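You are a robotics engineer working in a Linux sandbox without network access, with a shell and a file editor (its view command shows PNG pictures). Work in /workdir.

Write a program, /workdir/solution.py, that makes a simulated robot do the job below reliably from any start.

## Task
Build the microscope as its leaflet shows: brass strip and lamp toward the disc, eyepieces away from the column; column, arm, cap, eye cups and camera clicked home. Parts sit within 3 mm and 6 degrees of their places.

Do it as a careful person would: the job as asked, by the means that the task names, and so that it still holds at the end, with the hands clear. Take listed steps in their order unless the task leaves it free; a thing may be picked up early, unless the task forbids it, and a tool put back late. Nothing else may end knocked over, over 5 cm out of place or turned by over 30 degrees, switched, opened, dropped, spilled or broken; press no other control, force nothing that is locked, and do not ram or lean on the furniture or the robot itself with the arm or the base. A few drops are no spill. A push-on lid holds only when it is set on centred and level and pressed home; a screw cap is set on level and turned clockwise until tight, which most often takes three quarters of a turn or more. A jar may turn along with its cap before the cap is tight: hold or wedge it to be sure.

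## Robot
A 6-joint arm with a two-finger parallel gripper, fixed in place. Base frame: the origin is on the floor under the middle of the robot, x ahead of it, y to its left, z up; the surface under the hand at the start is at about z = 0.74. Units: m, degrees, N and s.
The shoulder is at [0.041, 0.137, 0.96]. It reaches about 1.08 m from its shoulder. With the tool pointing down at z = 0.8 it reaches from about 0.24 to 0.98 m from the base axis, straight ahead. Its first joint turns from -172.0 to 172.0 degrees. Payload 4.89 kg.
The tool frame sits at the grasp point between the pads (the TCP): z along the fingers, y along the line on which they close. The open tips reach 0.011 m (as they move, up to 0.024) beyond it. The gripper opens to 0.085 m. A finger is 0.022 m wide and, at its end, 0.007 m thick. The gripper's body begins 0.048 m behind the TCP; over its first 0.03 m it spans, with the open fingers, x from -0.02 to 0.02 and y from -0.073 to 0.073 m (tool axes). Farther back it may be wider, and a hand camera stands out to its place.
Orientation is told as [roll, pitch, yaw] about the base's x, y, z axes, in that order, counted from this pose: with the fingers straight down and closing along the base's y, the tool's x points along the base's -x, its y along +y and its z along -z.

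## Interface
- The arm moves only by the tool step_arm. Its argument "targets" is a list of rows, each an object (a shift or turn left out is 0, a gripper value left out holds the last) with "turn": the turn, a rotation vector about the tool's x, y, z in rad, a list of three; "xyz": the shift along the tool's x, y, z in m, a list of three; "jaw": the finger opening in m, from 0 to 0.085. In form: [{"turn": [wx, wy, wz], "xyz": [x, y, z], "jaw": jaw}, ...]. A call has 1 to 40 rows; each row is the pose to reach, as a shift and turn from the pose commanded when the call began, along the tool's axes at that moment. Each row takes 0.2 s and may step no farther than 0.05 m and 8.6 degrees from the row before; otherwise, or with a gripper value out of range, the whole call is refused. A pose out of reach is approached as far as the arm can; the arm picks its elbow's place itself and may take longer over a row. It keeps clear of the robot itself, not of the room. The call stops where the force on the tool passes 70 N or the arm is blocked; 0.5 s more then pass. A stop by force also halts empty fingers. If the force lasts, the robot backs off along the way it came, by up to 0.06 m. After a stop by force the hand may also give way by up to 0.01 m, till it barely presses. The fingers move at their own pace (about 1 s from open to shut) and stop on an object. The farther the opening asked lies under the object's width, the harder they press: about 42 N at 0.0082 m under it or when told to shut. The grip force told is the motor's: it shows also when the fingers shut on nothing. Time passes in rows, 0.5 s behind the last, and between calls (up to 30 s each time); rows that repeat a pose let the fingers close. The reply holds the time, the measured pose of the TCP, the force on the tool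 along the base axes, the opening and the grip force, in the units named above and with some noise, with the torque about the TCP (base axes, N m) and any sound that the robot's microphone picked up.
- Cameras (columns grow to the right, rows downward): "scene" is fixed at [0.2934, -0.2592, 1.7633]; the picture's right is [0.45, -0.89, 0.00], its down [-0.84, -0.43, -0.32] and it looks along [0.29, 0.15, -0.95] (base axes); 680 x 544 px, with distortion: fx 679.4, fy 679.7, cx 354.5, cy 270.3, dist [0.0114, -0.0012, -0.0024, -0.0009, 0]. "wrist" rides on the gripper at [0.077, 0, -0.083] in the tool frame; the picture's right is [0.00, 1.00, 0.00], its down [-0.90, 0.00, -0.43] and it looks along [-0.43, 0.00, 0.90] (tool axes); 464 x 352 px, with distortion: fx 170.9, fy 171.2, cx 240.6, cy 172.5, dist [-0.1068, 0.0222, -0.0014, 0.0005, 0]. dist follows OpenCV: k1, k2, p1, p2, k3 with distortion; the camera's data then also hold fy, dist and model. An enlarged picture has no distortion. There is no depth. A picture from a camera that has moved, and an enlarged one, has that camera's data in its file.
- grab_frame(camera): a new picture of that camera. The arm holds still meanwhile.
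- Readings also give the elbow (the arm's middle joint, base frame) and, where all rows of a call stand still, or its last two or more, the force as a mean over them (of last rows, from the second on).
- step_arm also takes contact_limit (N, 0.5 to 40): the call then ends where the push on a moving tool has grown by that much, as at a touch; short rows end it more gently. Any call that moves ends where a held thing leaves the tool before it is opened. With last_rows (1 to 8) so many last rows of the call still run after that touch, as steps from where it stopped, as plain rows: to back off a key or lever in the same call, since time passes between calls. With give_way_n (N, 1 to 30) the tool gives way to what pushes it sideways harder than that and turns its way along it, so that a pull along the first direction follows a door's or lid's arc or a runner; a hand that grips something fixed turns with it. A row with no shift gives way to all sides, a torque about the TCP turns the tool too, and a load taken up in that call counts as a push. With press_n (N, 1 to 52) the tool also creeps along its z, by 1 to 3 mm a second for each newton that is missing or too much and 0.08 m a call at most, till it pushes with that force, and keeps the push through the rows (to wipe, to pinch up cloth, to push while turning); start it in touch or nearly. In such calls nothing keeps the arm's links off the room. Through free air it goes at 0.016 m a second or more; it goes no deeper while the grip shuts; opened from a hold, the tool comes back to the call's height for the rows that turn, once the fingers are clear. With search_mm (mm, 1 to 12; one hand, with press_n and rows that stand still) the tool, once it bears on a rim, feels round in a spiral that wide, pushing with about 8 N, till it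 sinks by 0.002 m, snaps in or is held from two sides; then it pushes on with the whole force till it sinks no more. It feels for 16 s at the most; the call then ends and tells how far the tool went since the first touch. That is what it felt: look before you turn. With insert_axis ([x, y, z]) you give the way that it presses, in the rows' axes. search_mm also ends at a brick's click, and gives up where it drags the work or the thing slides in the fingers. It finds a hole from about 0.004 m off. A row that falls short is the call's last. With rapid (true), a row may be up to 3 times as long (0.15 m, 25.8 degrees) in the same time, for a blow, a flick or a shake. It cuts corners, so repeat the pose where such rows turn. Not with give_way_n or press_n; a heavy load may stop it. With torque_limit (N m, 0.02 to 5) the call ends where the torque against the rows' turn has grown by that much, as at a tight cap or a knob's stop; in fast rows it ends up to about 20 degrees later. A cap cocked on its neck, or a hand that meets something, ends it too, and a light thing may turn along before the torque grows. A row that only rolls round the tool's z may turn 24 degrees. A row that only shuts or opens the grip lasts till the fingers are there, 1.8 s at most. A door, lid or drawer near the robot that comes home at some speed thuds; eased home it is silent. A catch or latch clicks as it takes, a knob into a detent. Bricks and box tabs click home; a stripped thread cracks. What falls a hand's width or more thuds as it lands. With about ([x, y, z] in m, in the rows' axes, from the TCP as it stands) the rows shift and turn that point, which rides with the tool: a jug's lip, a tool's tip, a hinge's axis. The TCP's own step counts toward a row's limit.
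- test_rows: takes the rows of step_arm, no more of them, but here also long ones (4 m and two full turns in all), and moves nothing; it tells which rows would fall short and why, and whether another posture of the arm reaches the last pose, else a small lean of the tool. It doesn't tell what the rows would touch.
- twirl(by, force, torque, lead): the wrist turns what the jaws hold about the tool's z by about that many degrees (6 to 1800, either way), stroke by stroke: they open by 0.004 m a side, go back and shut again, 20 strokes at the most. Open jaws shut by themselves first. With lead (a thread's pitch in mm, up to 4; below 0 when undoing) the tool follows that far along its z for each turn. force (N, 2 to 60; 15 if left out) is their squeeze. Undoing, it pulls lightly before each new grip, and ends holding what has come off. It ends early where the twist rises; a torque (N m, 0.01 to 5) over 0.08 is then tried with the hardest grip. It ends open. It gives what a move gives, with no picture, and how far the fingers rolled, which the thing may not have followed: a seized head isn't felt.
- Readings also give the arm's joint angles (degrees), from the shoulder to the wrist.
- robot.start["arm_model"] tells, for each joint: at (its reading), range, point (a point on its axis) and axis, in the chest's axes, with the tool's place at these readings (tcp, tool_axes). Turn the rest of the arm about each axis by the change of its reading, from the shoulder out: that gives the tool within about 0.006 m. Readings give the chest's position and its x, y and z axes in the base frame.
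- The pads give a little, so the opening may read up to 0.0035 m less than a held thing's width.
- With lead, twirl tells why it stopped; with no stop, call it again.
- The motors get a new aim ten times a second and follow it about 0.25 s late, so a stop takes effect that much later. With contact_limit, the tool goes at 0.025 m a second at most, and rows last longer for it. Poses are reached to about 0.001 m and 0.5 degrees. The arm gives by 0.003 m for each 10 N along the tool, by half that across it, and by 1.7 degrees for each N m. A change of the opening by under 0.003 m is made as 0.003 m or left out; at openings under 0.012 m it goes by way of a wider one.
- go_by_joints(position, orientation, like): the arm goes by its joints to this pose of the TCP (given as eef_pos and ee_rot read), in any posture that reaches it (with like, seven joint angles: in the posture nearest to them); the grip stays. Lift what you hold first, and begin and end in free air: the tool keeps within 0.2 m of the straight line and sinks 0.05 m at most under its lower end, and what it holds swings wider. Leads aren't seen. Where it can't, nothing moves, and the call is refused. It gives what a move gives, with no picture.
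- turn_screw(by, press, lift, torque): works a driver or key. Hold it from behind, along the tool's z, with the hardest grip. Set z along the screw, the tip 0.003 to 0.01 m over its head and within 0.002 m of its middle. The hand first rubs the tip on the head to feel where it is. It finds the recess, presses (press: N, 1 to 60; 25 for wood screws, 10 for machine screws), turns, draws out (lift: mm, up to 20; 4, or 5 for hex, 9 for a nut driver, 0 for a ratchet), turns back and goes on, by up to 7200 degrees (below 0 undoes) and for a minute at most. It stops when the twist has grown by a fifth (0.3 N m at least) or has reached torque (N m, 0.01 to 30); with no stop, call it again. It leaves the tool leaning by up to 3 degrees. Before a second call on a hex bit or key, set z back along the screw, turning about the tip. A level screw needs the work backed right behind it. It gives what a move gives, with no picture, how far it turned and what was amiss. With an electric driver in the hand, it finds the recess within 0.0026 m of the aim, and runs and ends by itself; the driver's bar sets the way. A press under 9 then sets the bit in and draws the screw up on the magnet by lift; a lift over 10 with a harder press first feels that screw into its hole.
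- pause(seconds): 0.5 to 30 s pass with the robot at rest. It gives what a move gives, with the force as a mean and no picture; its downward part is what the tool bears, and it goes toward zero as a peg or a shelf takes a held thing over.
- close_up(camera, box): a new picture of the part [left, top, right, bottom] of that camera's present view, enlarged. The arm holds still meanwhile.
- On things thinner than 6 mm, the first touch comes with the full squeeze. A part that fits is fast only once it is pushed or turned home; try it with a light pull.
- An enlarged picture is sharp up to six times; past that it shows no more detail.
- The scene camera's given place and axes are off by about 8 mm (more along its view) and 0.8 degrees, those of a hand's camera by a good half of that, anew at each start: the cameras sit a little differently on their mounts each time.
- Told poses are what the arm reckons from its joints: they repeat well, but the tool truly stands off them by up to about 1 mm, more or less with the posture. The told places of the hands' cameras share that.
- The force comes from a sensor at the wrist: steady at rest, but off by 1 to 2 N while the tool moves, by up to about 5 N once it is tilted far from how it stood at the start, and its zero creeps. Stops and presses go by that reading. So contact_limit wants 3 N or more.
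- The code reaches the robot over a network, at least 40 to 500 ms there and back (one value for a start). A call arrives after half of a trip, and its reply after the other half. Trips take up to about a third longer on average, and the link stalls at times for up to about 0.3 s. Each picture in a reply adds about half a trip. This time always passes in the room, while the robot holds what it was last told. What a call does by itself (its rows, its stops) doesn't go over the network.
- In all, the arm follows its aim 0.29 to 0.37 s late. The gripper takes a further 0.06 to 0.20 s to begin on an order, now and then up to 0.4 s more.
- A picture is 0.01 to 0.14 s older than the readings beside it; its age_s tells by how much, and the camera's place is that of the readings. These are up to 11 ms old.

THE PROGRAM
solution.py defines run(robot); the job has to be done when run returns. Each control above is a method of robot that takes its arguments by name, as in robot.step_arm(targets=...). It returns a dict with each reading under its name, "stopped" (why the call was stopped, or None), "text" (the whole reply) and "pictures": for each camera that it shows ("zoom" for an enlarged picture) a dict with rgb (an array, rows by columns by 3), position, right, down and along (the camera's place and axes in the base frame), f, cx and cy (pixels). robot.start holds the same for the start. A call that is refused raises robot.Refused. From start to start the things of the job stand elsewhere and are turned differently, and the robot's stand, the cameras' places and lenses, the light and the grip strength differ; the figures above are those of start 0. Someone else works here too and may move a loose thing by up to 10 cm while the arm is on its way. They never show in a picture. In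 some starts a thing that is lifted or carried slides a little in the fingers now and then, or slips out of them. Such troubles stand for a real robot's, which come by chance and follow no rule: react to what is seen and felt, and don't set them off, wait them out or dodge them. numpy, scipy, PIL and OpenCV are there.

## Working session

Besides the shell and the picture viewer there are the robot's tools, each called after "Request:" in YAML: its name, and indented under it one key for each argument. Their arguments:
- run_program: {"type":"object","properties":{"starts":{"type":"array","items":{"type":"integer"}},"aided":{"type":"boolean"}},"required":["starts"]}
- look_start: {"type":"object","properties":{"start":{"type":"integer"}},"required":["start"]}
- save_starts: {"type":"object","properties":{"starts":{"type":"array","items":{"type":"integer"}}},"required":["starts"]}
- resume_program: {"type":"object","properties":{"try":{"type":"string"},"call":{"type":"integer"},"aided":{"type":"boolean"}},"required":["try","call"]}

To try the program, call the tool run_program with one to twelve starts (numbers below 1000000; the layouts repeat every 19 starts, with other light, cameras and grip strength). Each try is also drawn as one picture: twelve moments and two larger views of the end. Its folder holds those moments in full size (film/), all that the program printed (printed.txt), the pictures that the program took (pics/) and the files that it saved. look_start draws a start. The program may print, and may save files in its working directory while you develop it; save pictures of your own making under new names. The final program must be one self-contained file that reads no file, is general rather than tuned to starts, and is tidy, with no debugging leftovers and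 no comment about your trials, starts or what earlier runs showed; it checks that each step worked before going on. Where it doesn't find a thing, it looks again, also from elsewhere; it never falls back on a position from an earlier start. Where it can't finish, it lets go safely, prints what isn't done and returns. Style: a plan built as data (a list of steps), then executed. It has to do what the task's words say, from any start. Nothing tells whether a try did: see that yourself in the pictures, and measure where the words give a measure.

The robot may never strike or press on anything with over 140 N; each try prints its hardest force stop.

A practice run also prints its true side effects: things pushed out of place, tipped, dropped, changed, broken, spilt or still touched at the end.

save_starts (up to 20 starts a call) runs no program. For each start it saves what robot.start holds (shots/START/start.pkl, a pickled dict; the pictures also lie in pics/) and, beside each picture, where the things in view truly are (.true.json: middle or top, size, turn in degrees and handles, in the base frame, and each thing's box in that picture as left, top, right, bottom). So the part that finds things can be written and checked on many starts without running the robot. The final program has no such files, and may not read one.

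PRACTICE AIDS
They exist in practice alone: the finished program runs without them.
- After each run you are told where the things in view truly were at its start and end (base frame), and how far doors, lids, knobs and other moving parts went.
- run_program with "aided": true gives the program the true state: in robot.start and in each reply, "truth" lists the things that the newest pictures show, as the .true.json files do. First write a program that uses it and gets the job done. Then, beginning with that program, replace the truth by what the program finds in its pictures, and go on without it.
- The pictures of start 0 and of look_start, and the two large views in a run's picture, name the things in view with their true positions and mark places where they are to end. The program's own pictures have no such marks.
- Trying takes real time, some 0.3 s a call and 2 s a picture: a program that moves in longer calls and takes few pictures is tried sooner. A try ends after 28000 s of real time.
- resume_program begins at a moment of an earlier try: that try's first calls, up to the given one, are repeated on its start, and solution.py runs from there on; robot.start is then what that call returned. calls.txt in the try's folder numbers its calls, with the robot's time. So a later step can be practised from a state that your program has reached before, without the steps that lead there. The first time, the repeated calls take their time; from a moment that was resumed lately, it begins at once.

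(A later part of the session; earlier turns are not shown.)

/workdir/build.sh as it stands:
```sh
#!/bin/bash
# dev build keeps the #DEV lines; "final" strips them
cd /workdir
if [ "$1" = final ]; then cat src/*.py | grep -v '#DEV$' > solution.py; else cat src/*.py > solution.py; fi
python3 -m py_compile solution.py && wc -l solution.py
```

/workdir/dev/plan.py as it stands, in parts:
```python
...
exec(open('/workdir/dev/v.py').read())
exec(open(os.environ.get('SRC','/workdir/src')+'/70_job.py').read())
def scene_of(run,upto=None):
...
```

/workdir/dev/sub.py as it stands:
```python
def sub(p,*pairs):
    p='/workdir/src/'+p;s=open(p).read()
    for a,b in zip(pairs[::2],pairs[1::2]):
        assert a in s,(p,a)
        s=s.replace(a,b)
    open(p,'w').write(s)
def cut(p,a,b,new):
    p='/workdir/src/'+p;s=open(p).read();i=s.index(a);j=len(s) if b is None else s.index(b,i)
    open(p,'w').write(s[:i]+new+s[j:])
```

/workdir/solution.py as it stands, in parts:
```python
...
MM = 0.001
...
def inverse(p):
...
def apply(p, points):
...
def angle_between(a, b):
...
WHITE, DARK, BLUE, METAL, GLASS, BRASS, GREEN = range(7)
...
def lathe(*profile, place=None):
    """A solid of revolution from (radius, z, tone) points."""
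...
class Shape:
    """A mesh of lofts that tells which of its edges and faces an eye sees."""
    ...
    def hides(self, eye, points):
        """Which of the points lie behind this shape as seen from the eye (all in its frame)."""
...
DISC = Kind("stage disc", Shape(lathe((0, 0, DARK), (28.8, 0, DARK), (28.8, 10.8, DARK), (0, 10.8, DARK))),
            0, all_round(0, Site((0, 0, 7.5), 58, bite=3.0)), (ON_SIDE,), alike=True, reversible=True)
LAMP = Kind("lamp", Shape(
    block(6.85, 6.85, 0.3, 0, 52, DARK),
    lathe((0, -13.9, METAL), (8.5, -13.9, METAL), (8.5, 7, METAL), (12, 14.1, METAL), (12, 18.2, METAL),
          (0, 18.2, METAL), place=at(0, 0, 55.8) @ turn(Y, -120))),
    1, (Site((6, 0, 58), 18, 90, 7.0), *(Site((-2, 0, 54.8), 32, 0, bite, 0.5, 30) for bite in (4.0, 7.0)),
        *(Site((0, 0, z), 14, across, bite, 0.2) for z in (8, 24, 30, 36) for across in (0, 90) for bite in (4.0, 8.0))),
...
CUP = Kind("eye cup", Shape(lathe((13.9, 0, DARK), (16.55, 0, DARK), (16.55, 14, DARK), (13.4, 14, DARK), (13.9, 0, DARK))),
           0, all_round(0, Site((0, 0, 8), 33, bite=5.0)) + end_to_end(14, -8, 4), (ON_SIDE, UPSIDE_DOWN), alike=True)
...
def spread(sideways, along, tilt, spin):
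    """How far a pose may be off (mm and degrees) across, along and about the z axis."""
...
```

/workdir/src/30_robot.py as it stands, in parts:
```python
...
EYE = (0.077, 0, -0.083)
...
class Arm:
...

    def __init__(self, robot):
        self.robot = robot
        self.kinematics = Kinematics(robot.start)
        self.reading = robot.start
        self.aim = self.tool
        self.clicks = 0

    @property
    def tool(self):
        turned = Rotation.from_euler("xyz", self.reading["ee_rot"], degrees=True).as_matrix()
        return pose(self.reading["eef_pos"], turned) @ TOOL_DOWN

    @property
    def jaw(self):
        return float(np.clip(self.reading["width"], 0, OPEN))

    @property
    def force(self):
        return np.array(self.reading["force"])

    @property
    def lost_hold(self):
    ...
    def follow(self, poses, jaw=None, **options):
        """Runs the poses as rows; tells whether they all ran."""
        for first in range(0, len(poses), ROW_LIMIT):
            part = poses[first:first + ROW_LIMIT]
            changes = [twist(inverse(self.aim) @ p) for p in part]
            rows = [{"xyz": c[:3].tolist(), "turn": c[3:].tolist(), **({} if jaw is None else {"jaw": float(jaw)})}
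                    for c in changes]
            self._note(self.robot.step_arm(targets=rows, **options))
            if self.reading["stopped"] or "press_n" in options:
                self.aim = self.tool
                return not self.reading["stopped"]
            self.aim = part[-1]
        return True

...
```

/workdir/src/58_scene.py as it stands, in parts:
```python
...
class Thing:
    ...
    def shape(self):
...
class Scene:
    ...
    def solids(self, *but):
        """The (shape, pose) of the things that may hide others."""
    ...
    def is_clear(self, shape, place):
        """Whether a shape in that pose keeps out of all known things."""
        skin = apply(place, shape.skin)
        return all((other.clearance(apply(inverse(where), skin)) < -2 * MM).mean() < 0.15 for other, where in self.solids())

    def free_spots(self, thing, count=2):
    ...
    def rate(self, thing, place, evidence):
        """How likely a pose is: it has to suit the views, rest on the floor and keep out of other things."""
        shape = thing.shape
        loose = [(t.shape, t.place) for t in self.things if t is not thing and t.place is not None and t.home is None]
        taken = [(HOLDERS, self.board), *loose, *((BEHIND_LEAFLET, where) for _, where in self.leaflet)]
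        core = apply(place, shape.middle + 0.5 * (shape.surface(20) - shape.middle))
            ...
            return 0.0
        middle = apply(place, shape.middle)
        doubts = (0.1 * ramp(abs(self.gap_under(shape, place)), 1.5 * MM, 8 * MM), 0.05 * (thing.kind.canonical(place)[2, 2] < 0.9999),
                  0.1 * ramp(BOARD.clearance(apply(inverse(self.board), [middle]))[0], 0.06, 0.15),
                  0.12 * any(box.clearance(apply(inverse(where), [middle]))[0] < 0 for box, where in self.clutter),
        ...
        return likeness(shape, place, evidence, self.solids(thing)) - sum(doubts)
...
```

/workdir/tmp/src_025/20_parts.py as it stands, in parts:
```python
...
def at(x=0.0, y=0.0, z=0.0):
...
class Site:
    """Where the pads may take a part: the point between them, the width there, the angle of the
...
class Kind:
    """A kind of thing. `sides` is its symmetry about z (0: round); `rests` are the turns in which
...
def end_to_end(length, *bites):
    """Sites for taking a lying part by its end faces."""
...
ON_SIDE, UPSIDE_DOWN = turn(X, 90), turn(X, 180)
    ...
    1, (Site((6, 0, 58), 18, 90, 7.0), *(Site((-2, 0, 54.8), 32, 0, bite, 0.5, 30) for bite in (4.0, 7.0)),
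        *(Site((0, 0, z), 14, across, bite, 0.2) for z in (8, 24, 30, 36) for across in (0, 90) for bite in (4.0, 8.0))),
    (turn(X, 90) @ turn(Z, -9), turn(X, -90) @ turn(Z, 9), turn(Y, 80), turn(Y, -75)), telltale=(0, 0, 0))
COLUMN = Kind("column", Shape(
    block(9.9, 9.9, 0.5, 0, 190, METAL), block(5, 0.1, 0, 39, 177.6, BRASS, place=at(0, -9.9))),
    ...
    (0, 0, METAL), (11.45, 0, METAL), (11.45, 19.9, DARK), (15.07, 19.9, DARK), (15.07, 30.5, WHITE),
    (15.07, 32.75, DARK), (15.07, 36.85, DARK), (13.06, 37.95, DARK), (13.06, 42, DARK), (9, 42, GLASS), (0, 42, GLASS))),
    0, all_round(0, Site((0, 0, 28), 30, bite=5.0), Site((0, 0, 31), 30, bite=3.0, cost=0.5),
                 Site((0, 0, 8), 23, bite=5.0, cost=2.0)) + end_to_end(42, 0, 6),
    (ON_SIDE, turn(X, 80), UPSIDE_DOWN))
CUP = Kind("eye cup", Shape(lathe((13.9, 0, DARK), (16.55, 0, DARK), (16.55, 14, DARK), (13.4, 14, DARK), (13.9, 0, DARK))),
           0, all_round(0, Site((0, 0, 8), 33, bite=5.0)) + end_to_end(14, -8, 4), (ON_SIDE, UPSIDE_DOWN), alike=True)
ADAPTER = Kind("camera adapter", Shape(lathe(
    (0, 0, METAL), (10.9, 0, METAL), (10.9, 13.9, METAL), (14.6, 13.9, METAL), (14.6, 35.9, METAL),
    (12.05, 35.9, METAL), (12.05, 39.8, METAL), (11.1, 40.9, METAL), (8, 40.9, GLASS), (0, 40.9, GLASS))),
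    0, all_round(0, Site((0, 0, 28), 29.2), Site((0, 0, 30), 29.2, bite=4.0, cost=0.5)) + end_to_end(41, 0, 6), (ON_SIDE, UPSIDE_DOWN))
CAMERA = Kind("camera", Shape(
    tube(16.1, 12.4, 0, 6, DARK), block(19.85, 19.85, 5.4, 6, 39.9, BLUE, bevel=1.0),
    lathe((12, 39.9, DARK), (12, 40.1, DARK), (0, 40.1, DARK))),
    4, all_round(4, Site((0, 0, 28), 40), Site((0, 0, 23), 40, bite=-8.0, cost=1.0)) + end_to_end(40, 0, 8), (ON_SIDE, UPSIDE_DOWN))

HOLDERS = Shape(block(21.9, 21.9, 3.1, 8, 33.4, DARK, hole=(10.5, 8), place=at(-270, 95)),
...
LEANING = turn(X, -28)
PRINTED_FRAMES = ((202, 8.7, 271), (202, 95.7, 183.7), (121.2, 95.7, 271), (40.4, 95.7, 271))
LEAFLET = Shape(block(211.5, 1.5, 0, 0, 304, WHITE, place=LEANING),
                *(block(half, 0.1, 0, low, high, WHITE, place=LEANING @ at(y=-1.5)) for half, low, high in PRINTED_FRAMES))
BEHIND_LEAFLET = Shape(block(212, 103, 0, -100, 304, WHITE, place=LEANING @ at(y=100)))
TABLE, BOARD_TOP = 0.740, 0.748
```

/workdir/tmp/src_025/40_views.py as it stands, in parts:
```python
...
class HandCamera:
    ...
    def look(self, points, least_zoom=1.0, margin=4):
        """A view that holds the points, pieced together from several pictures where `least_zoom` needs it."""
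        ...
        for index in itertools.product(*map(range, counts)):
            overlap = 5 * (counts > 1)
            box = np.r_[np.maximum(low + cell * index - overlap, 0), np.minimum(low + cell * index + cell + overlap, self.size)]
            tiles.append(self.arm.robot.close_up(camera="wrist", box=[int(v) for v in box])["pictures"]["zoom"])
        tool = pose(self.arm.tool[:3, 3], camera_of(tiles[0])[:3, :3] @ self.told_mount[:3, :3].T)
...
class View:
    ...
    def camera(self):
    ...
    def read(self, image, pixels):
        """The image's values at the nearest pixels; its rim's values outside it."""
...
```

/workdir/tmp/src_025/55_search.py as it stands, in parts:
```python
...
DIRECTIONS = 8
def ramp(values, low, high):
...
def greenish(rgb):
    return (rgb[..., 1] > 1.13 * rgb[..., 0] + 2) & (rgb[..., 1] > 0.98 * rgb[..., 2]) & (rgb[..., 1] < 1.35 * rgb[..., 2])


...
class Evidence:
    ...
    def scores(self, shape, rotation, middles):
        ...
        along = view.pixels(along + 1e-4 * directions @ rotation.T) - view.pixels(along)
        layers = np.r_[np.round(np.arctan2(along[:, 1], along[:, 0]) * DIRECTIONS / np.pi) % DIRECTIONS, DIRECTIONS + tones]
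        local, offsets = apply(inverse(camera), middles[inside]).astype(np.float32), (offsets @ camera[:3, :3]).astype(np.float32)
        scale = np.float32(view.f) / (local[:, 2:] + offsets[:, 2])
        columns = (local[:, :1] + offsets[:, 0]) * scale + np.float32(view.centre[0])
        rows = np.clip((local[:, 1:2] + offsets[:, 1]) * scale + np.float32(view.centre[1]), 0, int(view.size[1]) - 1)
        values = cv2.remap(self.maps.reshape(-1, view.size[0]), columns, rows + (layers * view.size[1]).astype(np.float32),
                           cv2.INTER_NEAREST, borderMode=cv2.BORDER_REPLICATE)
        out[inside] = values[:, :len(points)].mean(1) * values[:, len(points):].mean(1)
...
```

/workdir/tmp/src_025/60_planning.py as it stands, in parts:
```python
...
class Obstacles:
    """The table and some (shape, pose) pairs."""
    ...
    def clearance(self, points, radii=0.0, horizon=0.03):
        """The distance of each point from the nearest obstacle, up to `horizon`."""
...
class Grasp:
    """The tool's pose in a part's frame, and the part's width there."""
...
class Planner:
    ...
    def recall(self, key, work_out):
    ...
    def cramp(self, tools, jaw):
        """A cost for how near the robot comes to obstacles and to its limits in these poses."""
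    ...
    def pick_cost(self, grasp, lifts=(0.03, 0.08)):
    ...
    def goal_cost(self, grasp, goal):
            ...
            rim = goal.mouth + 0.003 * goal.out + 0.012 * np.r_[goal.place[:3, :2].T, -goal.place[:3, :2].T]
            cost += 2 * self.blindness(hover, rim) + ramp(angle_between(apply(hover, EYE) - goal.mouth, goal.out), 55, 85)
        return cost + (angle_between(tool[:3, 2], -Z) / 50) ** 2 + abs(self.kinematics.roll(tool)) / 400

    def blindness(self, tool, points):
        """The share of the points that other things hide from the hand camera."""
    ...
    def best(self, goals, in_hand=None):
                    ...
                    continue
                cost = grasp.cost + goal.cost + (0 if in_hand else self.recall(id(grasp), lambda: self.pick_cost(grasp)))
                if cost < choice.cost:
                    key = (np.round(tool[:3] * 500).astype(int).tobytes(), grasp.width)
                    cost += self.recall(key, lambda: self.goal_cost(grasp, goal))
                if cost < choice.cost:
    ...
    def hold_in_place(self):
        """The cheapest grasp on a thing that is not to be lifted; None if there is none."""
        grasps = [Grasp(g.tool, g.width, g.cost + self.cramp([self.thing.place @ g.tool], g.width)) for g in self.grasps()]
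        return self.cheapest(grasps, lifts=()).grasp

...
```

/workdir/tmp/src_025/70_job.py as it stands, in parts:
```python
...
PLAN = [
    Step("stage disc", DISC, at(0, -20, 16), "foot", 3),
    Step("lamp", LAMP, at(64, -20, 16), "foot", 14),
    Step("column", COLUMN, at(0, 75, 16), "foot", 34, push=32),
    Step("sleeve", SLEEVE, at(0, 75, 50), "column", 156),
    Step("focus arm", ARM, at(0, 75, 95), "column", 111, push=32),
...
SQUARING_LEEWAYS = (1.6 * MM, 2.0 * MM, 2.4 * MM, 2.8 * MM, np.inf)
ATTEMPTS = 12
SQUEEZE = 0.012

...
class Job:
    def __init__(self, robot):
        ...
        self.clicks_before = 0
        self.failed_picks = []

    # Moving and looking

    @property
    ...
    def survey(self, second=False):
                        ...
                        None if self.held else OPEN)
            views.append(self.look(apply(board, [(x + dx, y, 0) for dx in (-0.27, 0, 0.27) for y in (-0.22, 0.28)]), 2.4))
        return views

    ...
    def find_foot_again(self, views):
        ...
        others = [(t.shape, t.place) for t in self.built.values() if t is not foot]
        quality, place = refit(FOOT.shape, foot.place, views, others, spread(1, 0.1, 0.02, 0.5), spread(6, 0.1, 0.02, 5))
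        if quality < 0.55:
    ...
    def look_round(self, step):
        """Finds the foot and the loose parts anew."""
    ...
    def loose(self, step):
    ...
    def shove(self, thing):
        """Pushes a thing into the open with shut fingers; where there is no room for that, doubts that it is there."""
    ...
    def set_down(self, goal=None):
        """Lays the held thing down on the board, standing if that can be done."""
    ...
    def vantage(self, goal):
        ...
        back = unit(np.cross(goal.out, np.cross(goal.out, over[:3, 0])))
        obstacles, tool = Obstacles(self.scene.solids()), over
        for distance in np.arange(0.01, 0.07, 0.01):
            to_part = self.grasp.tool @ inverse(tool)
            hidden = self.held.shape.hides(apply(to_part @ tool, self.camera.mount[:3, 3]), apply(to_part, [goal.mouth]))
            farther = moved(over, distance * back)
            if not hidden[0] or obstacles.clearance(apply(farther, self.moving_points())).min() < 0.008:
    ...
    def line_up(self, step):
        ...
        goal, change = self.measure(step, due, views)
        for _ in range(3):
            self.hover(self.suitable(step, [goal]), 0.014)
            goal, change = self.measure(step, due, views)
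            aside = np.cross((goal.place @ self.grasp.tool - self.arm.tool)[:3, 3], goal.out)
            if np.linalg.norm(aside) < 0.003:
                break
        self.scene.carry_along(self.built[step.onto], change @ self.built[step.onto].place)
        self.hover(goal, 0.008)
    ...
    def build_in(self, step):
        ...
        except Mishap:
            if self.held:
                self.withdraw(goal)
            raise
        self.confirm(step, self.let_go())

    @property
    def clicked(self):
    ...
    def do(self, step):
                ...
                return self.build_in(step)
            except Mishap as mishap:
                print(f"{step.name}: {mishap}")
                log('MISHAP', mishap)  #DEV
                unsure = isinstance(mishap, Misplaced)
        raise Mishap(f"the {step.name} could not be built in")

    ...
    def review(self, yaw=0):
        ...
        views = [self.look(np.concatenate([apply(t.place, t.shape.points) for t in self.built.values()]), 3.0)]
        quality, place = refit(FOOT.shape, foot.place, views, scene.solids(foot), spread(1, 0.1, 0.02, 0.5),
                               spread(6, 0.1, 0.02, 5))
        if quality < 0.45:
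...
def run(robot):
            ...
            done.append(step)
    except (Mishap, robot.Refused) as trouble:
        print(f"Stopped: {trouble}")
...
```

```bash
cd /workdir && cat > src/00_header.py <<'EOF'
"""Builds a stereo microscope from its kit, with one arm and the camera on its hand.

The board, the leaflet and the parts are found by laying their shapes on the edges in the pictures.
Then the steps of PLAN are carried out in order: a part is taken in a grasp that suits its seat, lined up
by sight, felt in, pressed till it clicks where it has a catch, and checked once it has been let go.
When a part slips or is not where it was seen, the robot looks round again and repeats the step.
"""

EOF
cat > tmp/e1.py <<'EOF'
exec(open('/workdir/dev/sub.py').read())
sub('20_parts.py',
'''        *(Site((0, 0, z), 14, across, bite, 0.2) for z in (8, 24, 30, 36) for across in (0, 90) for bite in (4.0, 8.0))),
''','''        *(Site((0, 0, z), 14, across, bite, 0.2)
          for z in (8, 24, 30, 36) for across in (0, 90) for bite in (4.0, 8.0))),
''',
'''(13.06, 42, DARK), (9, 42, GLASS), (0, 42, GLASS))),''','''(13.06, 42, DARK),
    (9, 42, GLASS), (0, 42, GLASS))),''',
'''CUP = Kind("eye cup", Shape(lathe((13.9, 0, DARK), (16.55, 0, DARK), (16.55, 14, DARK), (13.4, 14, DARK), (13.9, 0, DARK))),
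           0, all_round''','''CUP = Kind("eye cup", Shape(lathe(
    (13.9, 0, DARK), (16.55, 0, DARK), (16.55, 14, DARK), (13.4, 14, DARK), (13.9, 0, DARK))),
    0, all_round''',
'''end_to_end(41, 0, 6), (ON_SIDE, UPSIDE_DOWN))''','''end_to_end(41, 0, 6),
    (ON_SIDE, UPSIDE_DOWN))''',
'''end_to_end(40, 0, 8), (ON_SIDE, UPSIDE_DOWN))''','''end_to_end(40, 0, 8),
    (ON_SIDE, UPSIDE_DOWN))''',
'''place=LEANING @ at(y=-1.5)) for half, low, high in PRINTED_FRAMES))''','''place=LEANING @ at(y=-1.5))
                  for half, low, high in PRINTED_FRAMES))''')
sub('30_robot.py',
'''    @property
    def lost_hold(self):''','''    @property
    def halted(self):
        """Whether the last move was stopped, or a link of the arm met something."""
        return bool(self.reading["stopped"]) or "leant on" in self.reading["text"]

    @property
    def lost_hold(self):''',
'''            if self.reading["stopped"] or "press_n" in options:
                self.aim = self.tool
                return not self.reading["stopped"]
''','''            if self.halted or "press_n" in options:
                self.aim = self.tool
                return not self.halted
''')
sub('40_views.py',
'''            overlap = 5 * (counts > 1)
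            box = np.r_[np.maximum(low + cell * index - overlap, 0), np.minimum(low + cell * index + cell + overlap, self.size)]
''','''            corner, overlap = low + cell * index, 5 * (counts > 1)
            box = np.r_[np.maximum(corner - overlap, 0), np.minimum(corner + cell + overlap, self.size)]
''')
sub('55_search.py',
'''    return (rgb[..., 1] > 1.13 * rgb[..., 0] + 2) & (rgb[..., 1] > 0.98 * rgb[..., 2]) & (rgb[..., 1] < 1.35 * rgb[..., 2])
''','''    red, green, blue = np.moveaxis(rgb, -1, 0)
    return (green > 1.13 * red + 2) & (green > 0.98 * blue) & (green < 1.35 * blue)
''',
'''        layers = np.r_[np.round(np.arctan2(along[:, 1], along[:, 0]) * DIRECTIONS / np.pi) % DIRECTIONS, DIRECTIONS + tones]
        local, offsets = apply(inverse(camera), middles[inside]).astype(np.float32), (offsets @ camera[:3, :3]).astype(np.float32)
''','''        ways = np.round(np.arctan2(along[:, 1], along[:, 0]) * DIRECTIONS / np.pi) % DIRECTIONS
        layer_tops = (np.r_[ways, DIRECTIONS + tones] * view.size[1]).astype(np.float32)
        local = apply(inverse(camera), middles[inside]).astype(np.float32)
        offsets = (offsets @ camera[:3, :3]).astype(np.float32)
''',
'''columns, rows + (layers * view.size[1]).astype(np.float32),
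                           cv2.INTER_NEAREST, borderMode=cv2.BORDER_REPLICATE)''','''columns, rows + layer_tops, cv2.INTER_NEAREST,
                           borderMode=cv2.BORDER_REPLICATE)''')
sub('58_scene.py',
'''        return all((other.clearance(apply(inverse(where), skin)) < -2 * MM).mean() < 0.15 for other, where in self.solids())
''','''        gaps = (other.clearance(apply(inverse(where), skin)) for other, where in self.solids())
        return all((gap < -2 * MM).mean() < 0.15 for gap in gaps)
''',
'''8 * MM), 0.05 * (thing''','''8 * MM),
                  0.05 * (thing''')
sub('60_planning.py',
'''            cost += 2 * self.blindness(hover, rim) + ramp(angle_between(apply(hover, EYE) - goal.mouth, goal.out), 55, 85)
''','''            slant = angle_between(apply(hover, EYE) - goal.mouth, goal.out)
            cost += 2 * self.blindness(hover, rim) + ramp(slant, 55, 85)
''',
'''                cost = grasp.cost + goal.cost + (0 if in_hand else self.recall(id(grasp), lambda: self.pick_cost(grasp)))
''','''                cost = grasp.cost + goal.cost
                if not in_hand:
                    cost += self.recall(id(grasp), lambda: self.pick_cost(grasp))
''',
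'''        grasps = [Grasp(g.tool, g.width, g.cost + self.cramp([self.thing.place @ g.tool], g.width)) for g in self.grasps()]
''','''        place = self.thing.place
        grasps = [Grasp(g.tool, g.width, g.cost + self.cramp([place @ g.tool], g.width)) for g in self.grasps()]
''')
sub('70_job.py',
'''            views.append(self.look(apply(board, [(x + dx, y, 0) for dx in (-0.27, 0, 0.27) for y in (-0.22, 0.28)]), 2.4))
''','''            area = [(x + dx, y, 0) for dx in (-0.27, 0, 0.27) for y in (-0.22, 0.28)]
            views.append(self.look(apply(board, area), 2.4))
''',
'''views, others, spread(1, 0.1, 0.02, 0.5), spread(6, 0.1, 0.02, 5))''','''views, others, *FOOT_SPREADS)''',
'''views, scene.solids(foot), spread(1, 0.1, 0.02, 0.5),
                               spread(6, 0.1, 0.02, 5))''','''views, scene.solids(foot), *FOOT_SPREADS)''',
'''ATTEMPTS = 12
''','''FOOT_SPREADS = (spread(1, 0.1, 0.02, 0.5), spread(6, 0.1, 0.02, 5))
ATTEMPTS = 12
''',
'''            to_part = self.grasp.tool @ inverse(tool)
            hidden = self.held.shape.hides(apply(to_part @ tool, self.camera.mount[:3, 3]), apply(to_part, [goal.mouth]))
''','''            hidden = self.held.shape.hides(eye, apply(self.grasp.tool @ inverse(tool), [goal.mouth]))
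''',
'''        obstacles, tool = Obstacles(self.scene.solids()), over
''','''        obstacles, tool, eye = Obstacles(self.scene.solids()), over, apply(self.grasp.tool, self.camera.mount[:3, 3])
''',
'''            except Mishap as mishap:
                print(f"{step.name}: {mishap}")
                log('MISHAP', mishap)  #DEV
                unsure = isinstance(mishap, Misplaced)
''','''            except self.troubles as trouble:
                print(f"{step.name}: {trouble}")
                log('MISHAP', trouble)  #DEV
                unsure = isinstance(trouble, Misplaced)
''',
'''            except Mishap as mishap:
                print(f"{squaring.name}: {mishap}")
                log('MISHAP', mishap)  #DEV
''','''            except self.troubles as trouble:
                print(f"{squaring.name}: {trouble}")
                log('MISHAP', trouble)  #DEV
''',
'''        self.failed_picks = []

    # Moving''','''        self.failed_picks = []
        self.troubles = (Mishap, robot.Refused)

    # Moving''',
'''        if self.held:
            try:
                self.set_down()
            except Mishap as mishap:
                print(mishap)
''','''        for _ in range(3):
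            try:
                if self.held:
                    self.set_down()
            except self.troubles as trouble:
                print(f"Putting down: {trouble}")
''',
'''    except (Mishap, robot.Refused) as trouble:''','''    except job.troubles as trouble:''')
EOF
python3 tmp/e1.py && ./build.sh final && awk 'length>120{print FNR": "$0}' solution.py; head -25 solution.py; ./build.sh
```

```text
2265 solution.py
"""Builds a stereo microscope from its kit, with one arm and the camera on its hand.

The board, the leaflet and the parts are found by laying their shapes on the edges in the pictures.
Then the steps of PLAN are carried out in order: a part is taken in a grasp that suits its seat, lined up
by sight, felt in, pressed till it clicks where it has a catch, and checked once it has been let go.
When a part slips or is not where it was seen, the robot looks round again and repeats the step.
"""

import functools
import itertools
from dataclasses import dataclass, field

import cv2
import numpy as np
from scipy.spatial import cKDTree
from scipy.spatial.transform import Rotation

MM = 0.001
X, Y, Z = np.eye(3)


# ---------------------------------------------------------------------------
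# Poses (4 x 4 matrices)
# ---------------------------------------------------------------------------

2326 solution.py
```

Request:
run_program:
  starts: [66,71,62,58,70,54]

```text
start 66: the program ran to its end; ended at 716 s after 395 calls; force stops 0; side effects: none; picture: runs/027_start66/film.png
truly, at the start (base frame, m): microscope foot middle [0.573, -0.073, 0.773], turned -100.0 degrees; black stage disc middle [0.428, 0.26, 0.753], turned -20.0 degrees; spot lamp middle [0.711, 0.238, 0.752], turned 144.0 degrees; black spacer sleeve middle [0.525, 0.183, 0.77], turned 176.0 degrees; zoom body middle [0.394, -0.199, 0.783], turned 23.0 degrees; binocular head middle [0.492, -0.245, 0.788], turned -90.0 degrees; eyepiece middle [0.564, -0.302, 0.769], turned 31.0 degrees; eyepiece middle [0.618, -0.436, 0.769], turned 87.0 degrees; silver camera adapter middle [0.476, -0.325, 0.768], turned 67.0 degrees; square column middle [0.631, 0.19, 0.843], turned -90.0 degrees; focus arm middle [0.543, 0.09, 0.769], turned -90.0 degrees; column cap middle [0.428, 0.135, 0.756], turned 178.0 degrees; grey eye cup middle [0.559, -0.366, 0.755], turned -61.0 degrees; grey eye cup middle [0.551, -0.42, 0.755], turned 90.0 degrees; blue camera middle [0.492, -0.403, 0.768], turned -98.0 degrees; green work board middle [0.536, -0.08, 0.757], turned -90.0 degrees
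truly, at the end (base frame, m): microscope foot middle [0.574, -0.073, 0.773], turned -100.0 degrees; black stage disc middle [0.554, -0.07, 0.769], turned -74.0 degrees; spot lamp middle [0.544, -0.13, 0.799], turned -100.0 degrees; black spacer sleeve middle [0.647, -0.086, 0.82], turned 80.0 degrees; zoom body middle [0.554, -0.07, 0.861], turned 2.0 degrees; binocular head middle [0.549, -0.069, 0.921], turned -100.0 degrees; eyepiece middle [0.533, -0.035, 0.955], turned 58.0 degrees; eyepiece middle [0.523, -0.096, 0.955], turned 106.0 degrees; silver camera adapter middle [0.565, -0.071, 0.951], turned 105.0 degrees; square column middle [0.648, -0.086, 0.859], turned -100.0 degrees; focus arm middle [0.596, -0.077, 0.864], turned -100.0 degrees; column cap middle [0.647, -0.086, 0.954], turned 170.0 degrees; grey eye cup middle [0.511, -0.094, 0.976], turned -72.0 degrees; grey eye cup middle [0.521, -0.033, 0.976], turned 108.0 degrees; blue camera middle [0.565, -0.071, 0.986], turned -10.0 degrees; green work board middle [0.536, -0.08, 0.757], turned -90.0 degrees
The microscope is built.

start 71: the program ran to its end; ended at 734 s after 410 calls; force stops 0; side effects: none; picture: runs/027_start71/film.png
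truly, at the start (base frame, m): microscope foot middle [0.556, -0.03, 0.773], turned -90.0 degrees; black stage disc middle [0.461, 0.305, 0.753], turned -90.0 degrees; spot lamp middle [0.725, 0.202, 0.75], turned -106.0 degrees; black spacer sleeve middle [0.563, 0.377, 0.762], turned 121.0 degrees; zoom body middle [0.718, -0.174, 0.779], turned 116.0 degrees; binocular head middle [0.514, -0.165, 0.788], turned 175.0 degrees; eyepiece middle [0.644, -0.297, 0.769], turned -70.0 degrees; eyepiece middle [0.631, -0.36, 0.769], turned -90.0 degrees; silver camera adapter middle [0.49, -0.295, 0.768], turned -180.0 degrees; square column middle [0.631, 0.24, 0.843], turned -90.0 degrees; focus arm middle [0.491, 0.143, 0.769], turned -95.0 degrees; column cap middle [0.456, 0.23, 0.756], turned -90.0 degrees; grey eye cup middle [0.582, -0.281, 0.755], turned -53.0 degrees; grey eye cup middle [0.524, -0.36, 0.755], turned -18.0 degrees; blue camera middle [0.453, -0.355, 0.768], turned -99.0 degrees; green work board middle [0.536, -0.03, 0.757], turned -90.0 degrees
truly, at the end (base frame, m): microscope foot middle [0.557, -0.03, 0.773], turned -90.0 degrees; black stage disc middle [0.537, -0.03, 0.769], turned -110.0 degrees; spot lamp middle [0.537, -0.091, 0.799], turned -91.0 degrees; black spacer sleeve middle [0.631, -0.03, 0.82], turned 2.0 degrees; zoom body middle [0.537, -0.031, 0.861], turned 78.0 degrees; binocular head middle [0.532, -0.03, 0.921], turned -90.0 degrees; eyepiece middle [0.511, 0.001, 0.955], turned -57.0 degrees; eyepiece middle [0.511, -0.061, 0.955], turned -82.0 degrees; silver camera adapter middle [0.549, -0.031, 0.951], turned -135.0 degrees; square column middle [0.632, -0.03, 0.859], turned -89.0 degrees; focus arm middle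 [0.579, -0.03, 0.864], turned -89.0 degrees; column cap middle [0.632, -0.03, 0.954], turned -89.0 degrees; grey eye cup middle [0.498, -0.061, 0.976], turned -48.0 degrees; grey eye cup middle [0.498, 0.001, 0.976], turned 12.0 degrees; blue camera middle [0.549, -0.031, 0.986], turned 0.0 degrees; green work board middle [0.536, -0.03, 0.757], turned -90.0 degrees
stage disc: the stage disc is no longer where it was
The microscope is built.

start 62: the program ran to its end; ended at 805 s after 465 calls; force stops 0; side effects: none; picture: runs/027_start62/film.png
truly, at the start (base frame, m): microscope foot middle [0.671, -0.008, 0.773], turned 92.0 degrees; black stage disc middle [0.561, 0.305, 0.753], turned -90.0 degrees; spot lamp middle [0.711, 0.384, 0.775], turned 36.0 degrees; black spacer sleeve middle [0.502, 0.125, 0.77], turned -61.0 degrees; zoom body middle [0.492, -0.14, 0.783], turned 139.0 degrees; binocular head middle [0.608, -0.18, 0.788], turned -12.0 degrees; eyepiece middle [0.696, -0.227, 0.769], turned -93.0 degrees; eyepiece middle [0.745, -0.24, 0.769], turned -10.0 degrees; silver camera adapter middle [0.598, -0.257, 0.768], turned 90.0 degrees; square column middle [0.731, 0.24, 0.843], turned -90.0 degrees; focus arm middle [0.644, 0.14, 0.769], turned -90.0 degrees; column cap middle [0.556, 0.23, 0.756], turned -90.0 degrees; grey eye cup middle [0.746, -0.395, 0.755], turned -146.0 degrees; grey eye cup middle [0.634, -0.341, 0.755], turned 122.0 degrees; blue camera middle [0.556, -0.365, 0.768], turned -90.0 degrees; address label middle [0.599, -0.5, 0.815], turned -90.0 degrees
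truly, at the end (base frame, m): microscope foot middle [0.671, -0.008, 0.773], turned 92.0 degrees; black stage disc middle [0.69, -0.007, 0.769], turned -131.0 degrees; spot lamp middle [0.689, 0.055, 0.799], turned 91.0 degrees; black spacer sleeve middle [0.596, -0.01, 0.821], turned -88.0 degrees; zoom body middle [0.691, -0.007, 0.861], turned 115.0 degrees; binocular head middle [0.695, -0.007, 0.921], turned 91.0 degrees; eyepiece middle [0.717, -0.037, 0.955], turned -81.0 degrees; eyepiece middle [0.716, 0.025, 0.955], turned 60.0 degrees; silver camera adapter middle [0.679, -0.007, 0.951], turned 121.0 degrees; square column middle [0.596, -0.01, 0.859], turned 92.0 degrees; focus arm middle [0.648, -0.008, 0.864], turned 92.0 degrees; column cap middle [0.596, -0.01, 0.954], turned -89.0 degrees; grey eye cup middle [0.729, -0.037, 0.976], turned -106.0 degrees; grey eye cup middle [0.728, 0.025, 0.976], turned 135.0 degrees; blue camera middle [0.679, -0.007, 0.986], turned 1.0 degrees; green work board middle [0.636, -0.03, 0.757], turned -90.0 degrees
left eyepiece: the eyepiece slipped out of the fingers
left eyepiece: the eyepiece slipped out of the fingers
left eyepiece: the eyepiece is no longer where it was
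right eyepiece: the eyepiece slipped out of the fingers
The microscope is built.

start 58: the program ran to its end; ended at 725 s after 371 calls; force stops 0; side effects: none; picture: runs/027_start58/film.png
truly, at the start (base frame, m): microscope foot middle [0.656, -0.13, 0.773], turned -90.0 degrees; black stage disc middle [0.561, 0.205, 0.753], turned -90.0 degrees; spot lamp middle [0.82, 0.121, 0.753], turned 158.0 degrees; black spacer sleeve middle [0.492, 0.264, 0.767], turned -109.0 degrees; zoom body middle [0.724, -0.267, 0.783], turned 11.0 degrees; binocular head middle [0.532, -0.317, 0.788], turned -5.0 degrees; eyepiece middle [0.756, -0.354, 0.769], turned 108.0 degrees; eyepiece middle [0.765, -0.494, 0.769], turned 120.0 degrees; silver camera adapter middle [0.701, -0.362, 0.768], turned 157.0 degrees; square column middle [0.731, 0.14, 0.843], turned -90.0 degrees; focus arm middle [0.644, 0.04, 0.769], turned -90.0 degrees; column cap middle [0.556, 0.13, 0.756], turned -90.0 degrees; grey eye cup middle [0.604, -0.388, 0.755], turned 90.0 degrees; grey eye cup middle [0.669, -0.489, 0.755], turned -103.0 degrees; blue camera middle [0.571, -0.471, 0.768], turned 151.0 degrees; green work board middle [0.636, -0.13, 0.757], turned -90.0 degrees
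truly, at the end (base frame, m): microscope foot middle [0.657, -0.13, 0.773], turned -90.0 degrees; black stage disc middle [0.637, -0.13, 0.769], turned -135.0 degrees; spot lamp middle [0.637, -0.192, 0.799], turned -91.0 degrees; black spacer sleeve middle [0.732, -0.13, 0.82], turned -180.0 degrees; binocular head middle [0.632, -0.13, 0.921], turned -90.0 degrees; eyepiece middle [0.611, -0.161, 0.955], turned 113.0 degrees; eyepiece middle [0.611, -0.099, 0.955], turned 136.0 degrees; silver camera adapter middle [0.649, -0.13, 0.951], turned -168.0 degrees; square column middle [0.732, -0.13, 0.859], turned -90.0 degrees; focus arm middle [0.679, -0.13, 0.864], turned -90.0 degrees; column cap middle [0.732, -0.13, 0.954], turned -91.0 degrees; grey eye cup middle [0.598, -0.099, 0.976], turned 105.0 degrees; grey eye cup middle [0.599, -0.161, 0.976], turned -73.0 degrees; blue camera middle [0.649, -0.13, 0.986], turned -180.0 degrees; green work board middle [0.636, -0.13, 0.757], turned -90.0 degrees; microscope leaflet middle [0.94, -0.197, 0.873], turned -86.0 degrees
The microscope is built.

start 70: the program ran to its end; ended at 759 s after 383 calls; force stops 0; side effects: none; picture: runs/027_start70/film.png
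truly, at the start (base frame, m): microscope foot middle [0.615, -0.184, 0.773], turned -90.0 degrees; black stage disc middle [0.523, 0.17, 0.753], turned 46.0 degrees; spot lamp middle [0.712, 0.23, 0.753], turned -81.0 degrees; black spacer sleeve middle [0.486, 0.005, 0.77], turned 109.0 degrees; zoom body middle [0.733, -0.352, 0.783], turned -179.0 degrees; binocular head middle [0.532, -0.343, 0.788], turned 126.0 degrees; eyepiece middle [0.701, -0.42, 0.769], turned 115.0 degrees; eyepiece middle [0.646, -0.527, 0.769], turned 8.0 degrees; silver camera adapter middle [0.658, -0.365, 0.768], turned 2.0 degrees; square column middle [0.692, 0.085, 0.843], turned -90.0 degrees; focus arm middle [0.604, -0.014, 0.769], turned -90.0 degrees; column cap middle [0.54, 0.088, 0.756], turned -151.0 degrees; grey eye cup middle [0.578, -0.437, 0.755], turned -70.0 degrees; grey eye cup middle [0.591, -0.527, 0.755], turned -11.0 degrees; blue camera middle [0.512, -0.518, 0.768], turned -90.0 degrees; address label middle [0.549, -0.65, 0.815], turned -90.0 degrees
truly, at the end (base frame, m): microscope foot middle [0.616, -0.184, 0.773], turned -90.0 degrees; black stage disc middle [0.595, -0.184, 0.769], turned 17.0 degrees; spot lamp middle [0.595, -0.246, 0.799], turned -90.0 degrees; black spacer sleeve middle [0.691, -0.185, 0.82], turned -180.0 degrees; zoom body middle [0.596, -0.184, 0.861], turned 177.0 degrees; binocular head middle [0.592, -0.184, 0.921], turned -90.0 degrees; eyepiece middle [0.571, -0.215, 0.955], turned 106.0 degrees; eyepiece middle [0.57, -0.153, 0.955], turned 32.0 degrees; silver camera adapter middle [0.608, -0.184, 0.951], turned 30.0 degrees; square column middle [0.691, -0.185, 0.859], turned -90.0 degrees; focus arm middle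 [0.638, -0.184, 0.864], turned -91.0 degrees; column cap middle [0.691, -0.185, 0.954], turned 179.0 degrees; grey eye cup middle [0.558, -0.215, 0.976], turned 25.0 degrees; grey eye cup middle [0.558, -0.153, 0.976], turned -9.0 degrees; blue camera middle [0.608, -0.184, 0.986], turned 1.0 degrees; green work board middle [0.595, -0.184, 0.757], turned -90.0 degrees
right eye cup: the eye cup slipped out of the fingers
The microscope is built.

start 54: the program ran to its end; ended at 883 s after 400 calls; force stops 0; side effects: none; picture: runs/027_start54/film.png
truly, at the start (base frame, m): microscope foot middle [0.606, 0.02, 0.773], turned -90.0 degrees; black stage disc middle [0.496, 0.379, 0.753], turned -50.0 degrees; spot lamp middle [0.72, 0.306, 0.783], turned 106.0 degrees; black spacer sleeve middle [0.58, 0.331, 0.77], turned -4.0 degrees; zoom body middle [0.671, -0.13, 0.783], turned -90.0 degrees; binocular head middle [0.491, -0.155, 0.788], turned -173.0 degrees; eyepiece middle [0.604, -0.2, 0.769], turned -2.0 degrees; eyepiece middle [0.703, -0.309, 0.769], turned 103.0 degrees; silver camera adapter middle [0.656, -0.302, 0.768], turned 97.0 degrees; square column middle [0.681, 0.29, 0.843], turned -90.0 degrees; focus arm middle [0.548, 0.168, 0.769], turned -99.0 degrees; column cap middle [0.506, 0.28, 0.756], turned -90.0 degrees; grey eye cup middle [0.551, -0.244, 0.755], turned -98.0 degrees; grey eye cup middle [0.689, -0.193, 0.755], turned 47.0 degrees; blue camera middle [0.538, -0.309, 0.768], turned -61.0 degrees; green work board middle [0.586, 0.02, 0.757], turned -90.0 degrees
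truly, at the end (base frame, m): microscope foot middle [0.607, 0.02, 0.773], turned -90.0 degrees; black stage disc middle [0.587, 0.021, 0.769], turned -112.0 degrees; black spacer sleeve middle [0.682, 0.02, 0.82], turned -1.0 degrees; zoom body middle [0.587, 0.02, 0.861], turned -88.0 degrees; binocular head middle [0.582, 0.021, 0.921], turned -90.0 degrees; eyepiece middle [0.561, 0.052, 0.955], turned 16.0 degrees; eyepiece middle [0.561, -0.01, 0.955], turned 101.0 degrees; silver camera adapter middle [0.599, 0.02, 0.951], turned 133.0 degrees; square column middle [0.682, 0.02, 0.859], turned -90.0 degrees; focus arm middle [0.629, 0.02, 0.864], turned -90.0 degrees; column cap middle [0.682, 0.02, 0.954], turned -91.0 degrees; grey eye cup middle [0.549, -0.01, 0.976], turned -60.0 degrees; grey eye cup middle [0.549, 0.052, 0.976], turned 62.0 degrees; blue camera middle [0.599, 0.02, 0.986], turned -1.0 degrees; green work board middle [0.586, 0.02, 0.757], turned -90.0 degrees; microscope leaflet middle [0.901, -0.084, 0.873], turned -103.0 degrees
left eye cup: the eye cup slipped out of the fingers
The microscope is built.
```

```bash
cd /workdir && grep -c "leant" runs/027_*/log.txt; for s in 62 70 54; do echo == $s; grep -v "find \|travel top 1.08\|refit near 0.[678].*far 0.[678]" runs/027_start$s/log.txt | grep -B5 -A2 MISHAP | cut -c1-210; done
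```

```text
runs/027_start54/log.txt:0
runs/027_start58/log.txt:0
runs/027_start62/log.txt:0
runs/027_start66/log.txt:0
runs/027_start70/log.txt:0
runs/027_start71/log.txt:0
== 62
[ 392.1] STEP left eyepiece 83
[ 392.1]   plan 0.95 direct True started False grasp [-4.53  2.61 50.51] [ 0.22 -0.13 -0.97] 0.03 pick [ 0.22 -0.13 -0.97] put [-0.26 -0.08 -0.96 -0.95  0.22  0.24]
[ 405.4]   travel top 1.002 miss [-0.49 0.2 -0.59][ 0.42 -0.25 -0.18]
[ 411.8]   shut width 30.1 of 30.0 force 37.8 [0.3 0.1 1.2] miss [-0.8 -0.05 -0.65][-0.22 -0.04 0.31]
[ 417.0]       >> heard: thud / stopped in row 6: the held thing left the tool; the commanded pose is now the measured one [ 0.7 -0.3  0.2]
[ 418.5] MISHAP the eyepiece slipped out of the fingers
[ 429.2]   plan 0.95 direct True started False grasp [-4.53  2.61 50.51] [ 0.22 -0.13 -0.97] 0.03 pick [ 0.23 -0.13 -0.97] put [-0.26 -0.08 -0.96 -0.94  0.22  0.24]
[ 455.6]   travel top 1.079 miss [-2.75 1.1 -0.94][-0.  0.  -0.13]
[ 461.9]   shut width 29.4 of 30.0 force 37.9 [0.2 0.  1. ] miss [-0.03 -0.23 0.3 ][0.31 0.29 0.2 ]
[ 463.3]       >> stopped in row 5: the held thing left the tool; the commanded pose is now the measured one [ 0.4 -0.4  0.6]
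[ 464.8] MISHAP the eyepiece slipped out of the fingers
[ 477.3]   plan 0.95 direct True started False grasp [-4.53  2.61 50.51] [ 0.22 -0.13 -0.97] 0.03 pick [ 0.23 -0.13 -0.97] put [-0.26 -0.08 -0.96 -0.94  0.22  0.24]
[ 494.4]   travel top 1.079 miss [ 1.32 -0.61 1.52][-0.15 -0.26 0.24]
[ 498.8]     refit near 0.12 [ 0.22 -0.14 -0.21][-0.02 0.1 -0.37] far 0.13 [ 0.47 -0.22 0.01][-0.35 -0.53 2.9 ]
[ 501.1] MISHAP the eyepiece is no longer where it was
[ 513.4]   plan 0.95 direct True started False grasp [-4.53  2.61 50.51] [ 0.22 -0.13 -0.97] 0.03 pick [ 0.23 -0.13 -0.97] put [-0.26 -0.08 -0.96 -0.94  0.22  0.24]
[ 539.3]   shut width 29.4 of 30.0 force 38.2 [-0.3 -0.7  1.5] miss [-0.1 -0.09 0.25][ 0.41 0.16 -0.12]
--
[ 563.4] STEP right eyepiece 149
[ 563.4]   plan 3.34 direct True started False grasp [ 0.   14.28 45.28] [-0.   -0.71 -0.71] 0.03 pick [ 0.24  0.66 -0.72] put [ 0.26  0.01 -0.97 -0.97 -0.03 -0.26]
[ 571.3]   travel top 1.031 miss [-0.66 -0.54 -0.36][-0.16 -0.17 0.06]
[ 577.8]   shut width 29.4 of 30.0 force 38.0 [ 1.  -1.8 -0.6] miss [-0.1 -0.37 0.02][-0.05 -0.25 0.17]
[ 580.2]       >> stopped in row 10: the held thing left the tool; the commanded pose is now the measured one [ 1.  -1.2 -1.7]
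[ 581.6] MISHAP the eyepiece slipped out of the fingers
[ 597.0]   plan 3.83 direct True started False grasp [-0.   15.91 43.43] [-0.   -0.79 -0.62] 0.03 pick [ 0.18  0.6  -0.78] put [ 0.37  0.01 -0.93 -0.93 -0.03 -0.37]
[ 624.5]   shut width 30.1 of 30.0 force 37.5 [ 1.  -1.6  0.1] miss [-0.71 -0.23 0.85][-0.13 -0.09 -0.21]
== 70
[ 578.7]   plan 0.53 direct True started False grasp [ 0.    0.   25.93] [ 0.  0. -1.] 0.033 pick [ 0.  0. -1.] put [ 0.5  -0.01 -0.87 -0.61  0.71 -0.35]
[ 583.9]   travel top 1.034 miss [ 0.47 -0.25 1.07][-0.14 0.03 0.09]
[ 589.1]     refit near 0.67 [-0.23 0.08 0.09][-0.  -0.06 -2.34] far 0.48 [-0.68 0.51 -1.48][ 4.72 3.99 -1.42]
[ 591.8]   shut width 32.7 of 33.0 force 32.4 [-0.8  0.9 -0.5] miss [-0.42 0.52 -0.08][ 0.09 -0.33 -0.13]
[ 599.4]       >> heard: thud / stopped in row 13: the held thing left the tool; the commanded pose is now the measured one [-1.   0.2 -0.8]
[ 601.1] MISHAP the eye cup slipped out of the fingers
[ 617.3]   plan 1.12 direct True started False grasp [ 2.32 -4.02 27.02] [-0.13  0.22 -0.97] 0.033 pick [-0.14  0.22 -0.97] put [ 0.27  0.06 -0.96 -0.93  0.26 -0.24]
[ 637.5]   shut width 31.2 of 33.0 force 30.9 [-1.2  1.2  0.3] miss [ 0.17 0.2 -0.53][0.13 0.2 0.06]
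== 54
[ 610.0]   travel top 1.02 miss [0.52 0.16 0.44][-0.09 0.05 0.12]
[ 610.0]     refit near 0.75 [ 0.3 -0.65 -0.07][0.13 0.19 1.49] far 0.39 [-2.24 -0.72 -1.61][ 4.07 -1.69 3.24]
[ 615.8]     refit near 0.80 [-0.1  0.17 0.25][-0.01 -0.05 1.12] far 0.52 [ 0.  -0.58 -1.34][-1.86 3.01 2.23]
[ 619.0]   shut width 32.0 of 33.0 force 31.6 [ 0.5 -0.2  0.1] miss [ 0.16 0.05 -0.09][0.11 0.24 0.13]
[ 626.1]       >> stopped in row 4: the held thing left the tool; the commanded pose is now the measured one [ 0.3 -0.3 -1.2]
[ 628.1] MISHAP the eye cup slipped out of the fingers
[ 648.5]   plan 0.52 direct True started False grasp [ 0.    0.   25.93] [ 0. -0. -1.] 0.033 pick [-0.  0. -1.] put [ 0.5   0.01 -0.87 -0.84  0.24 -0.48]
[ 663.1]     refit near 0.75 [ 0.14 -0.18 -0.13][ 0.13 0.22 -0.01] far 0.40 [-1.56 -0.59 -3.34][ 5.91 -2.95 -0.75]
```

View /workdir/runs/027_start62/film.png

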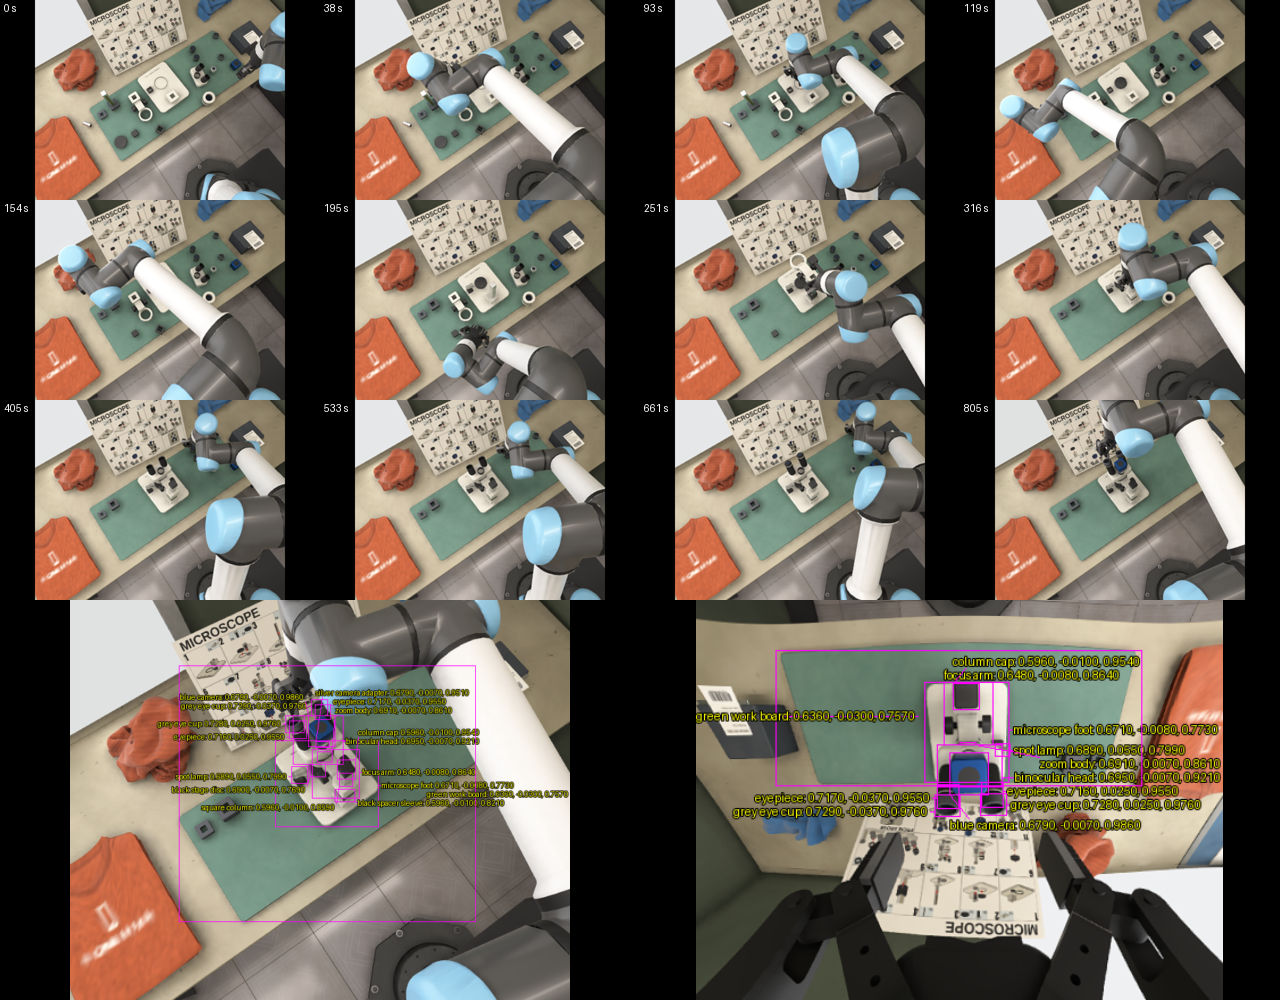

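```bash
cd /workdir && cat > tmp/e1.py <<'EOF'
exec(open('/workdir/dev/sub.py').read())
sub('70_job.py','''    except job.troubles as trouble:
        print(f"Stopped: {trouble}")
''','''    except Exception as trouble:
        print(f"Stopped: {trouble}")
        import traceback; log(traceback.format_exc())  #DEV
''')
EOF
python3 tmp/e1.py && ./build.sh && cat >> solution.py <<'EOF'

_choose, _seen = Job.choose, set()
def _choose2(self, step):
    if step.name not in _seen and step.kind in (DISC, LAMP):
        _seen.add(step.name)
        victim = self.loose(step)[0] if step.kind is LAMP else [t for t in self.scene.things if t.kind is CUP][0]
        before = victim.middle
        self.shove(victim)
        self.look_round(step)
        print('shoved', victim.kind.name, before, victim.place is not None and victim.middle)
    return _choose(self, step)
Job.choose = _choose2
del PLAN[2:]
EOF
```

```text
2327 solution.py
```

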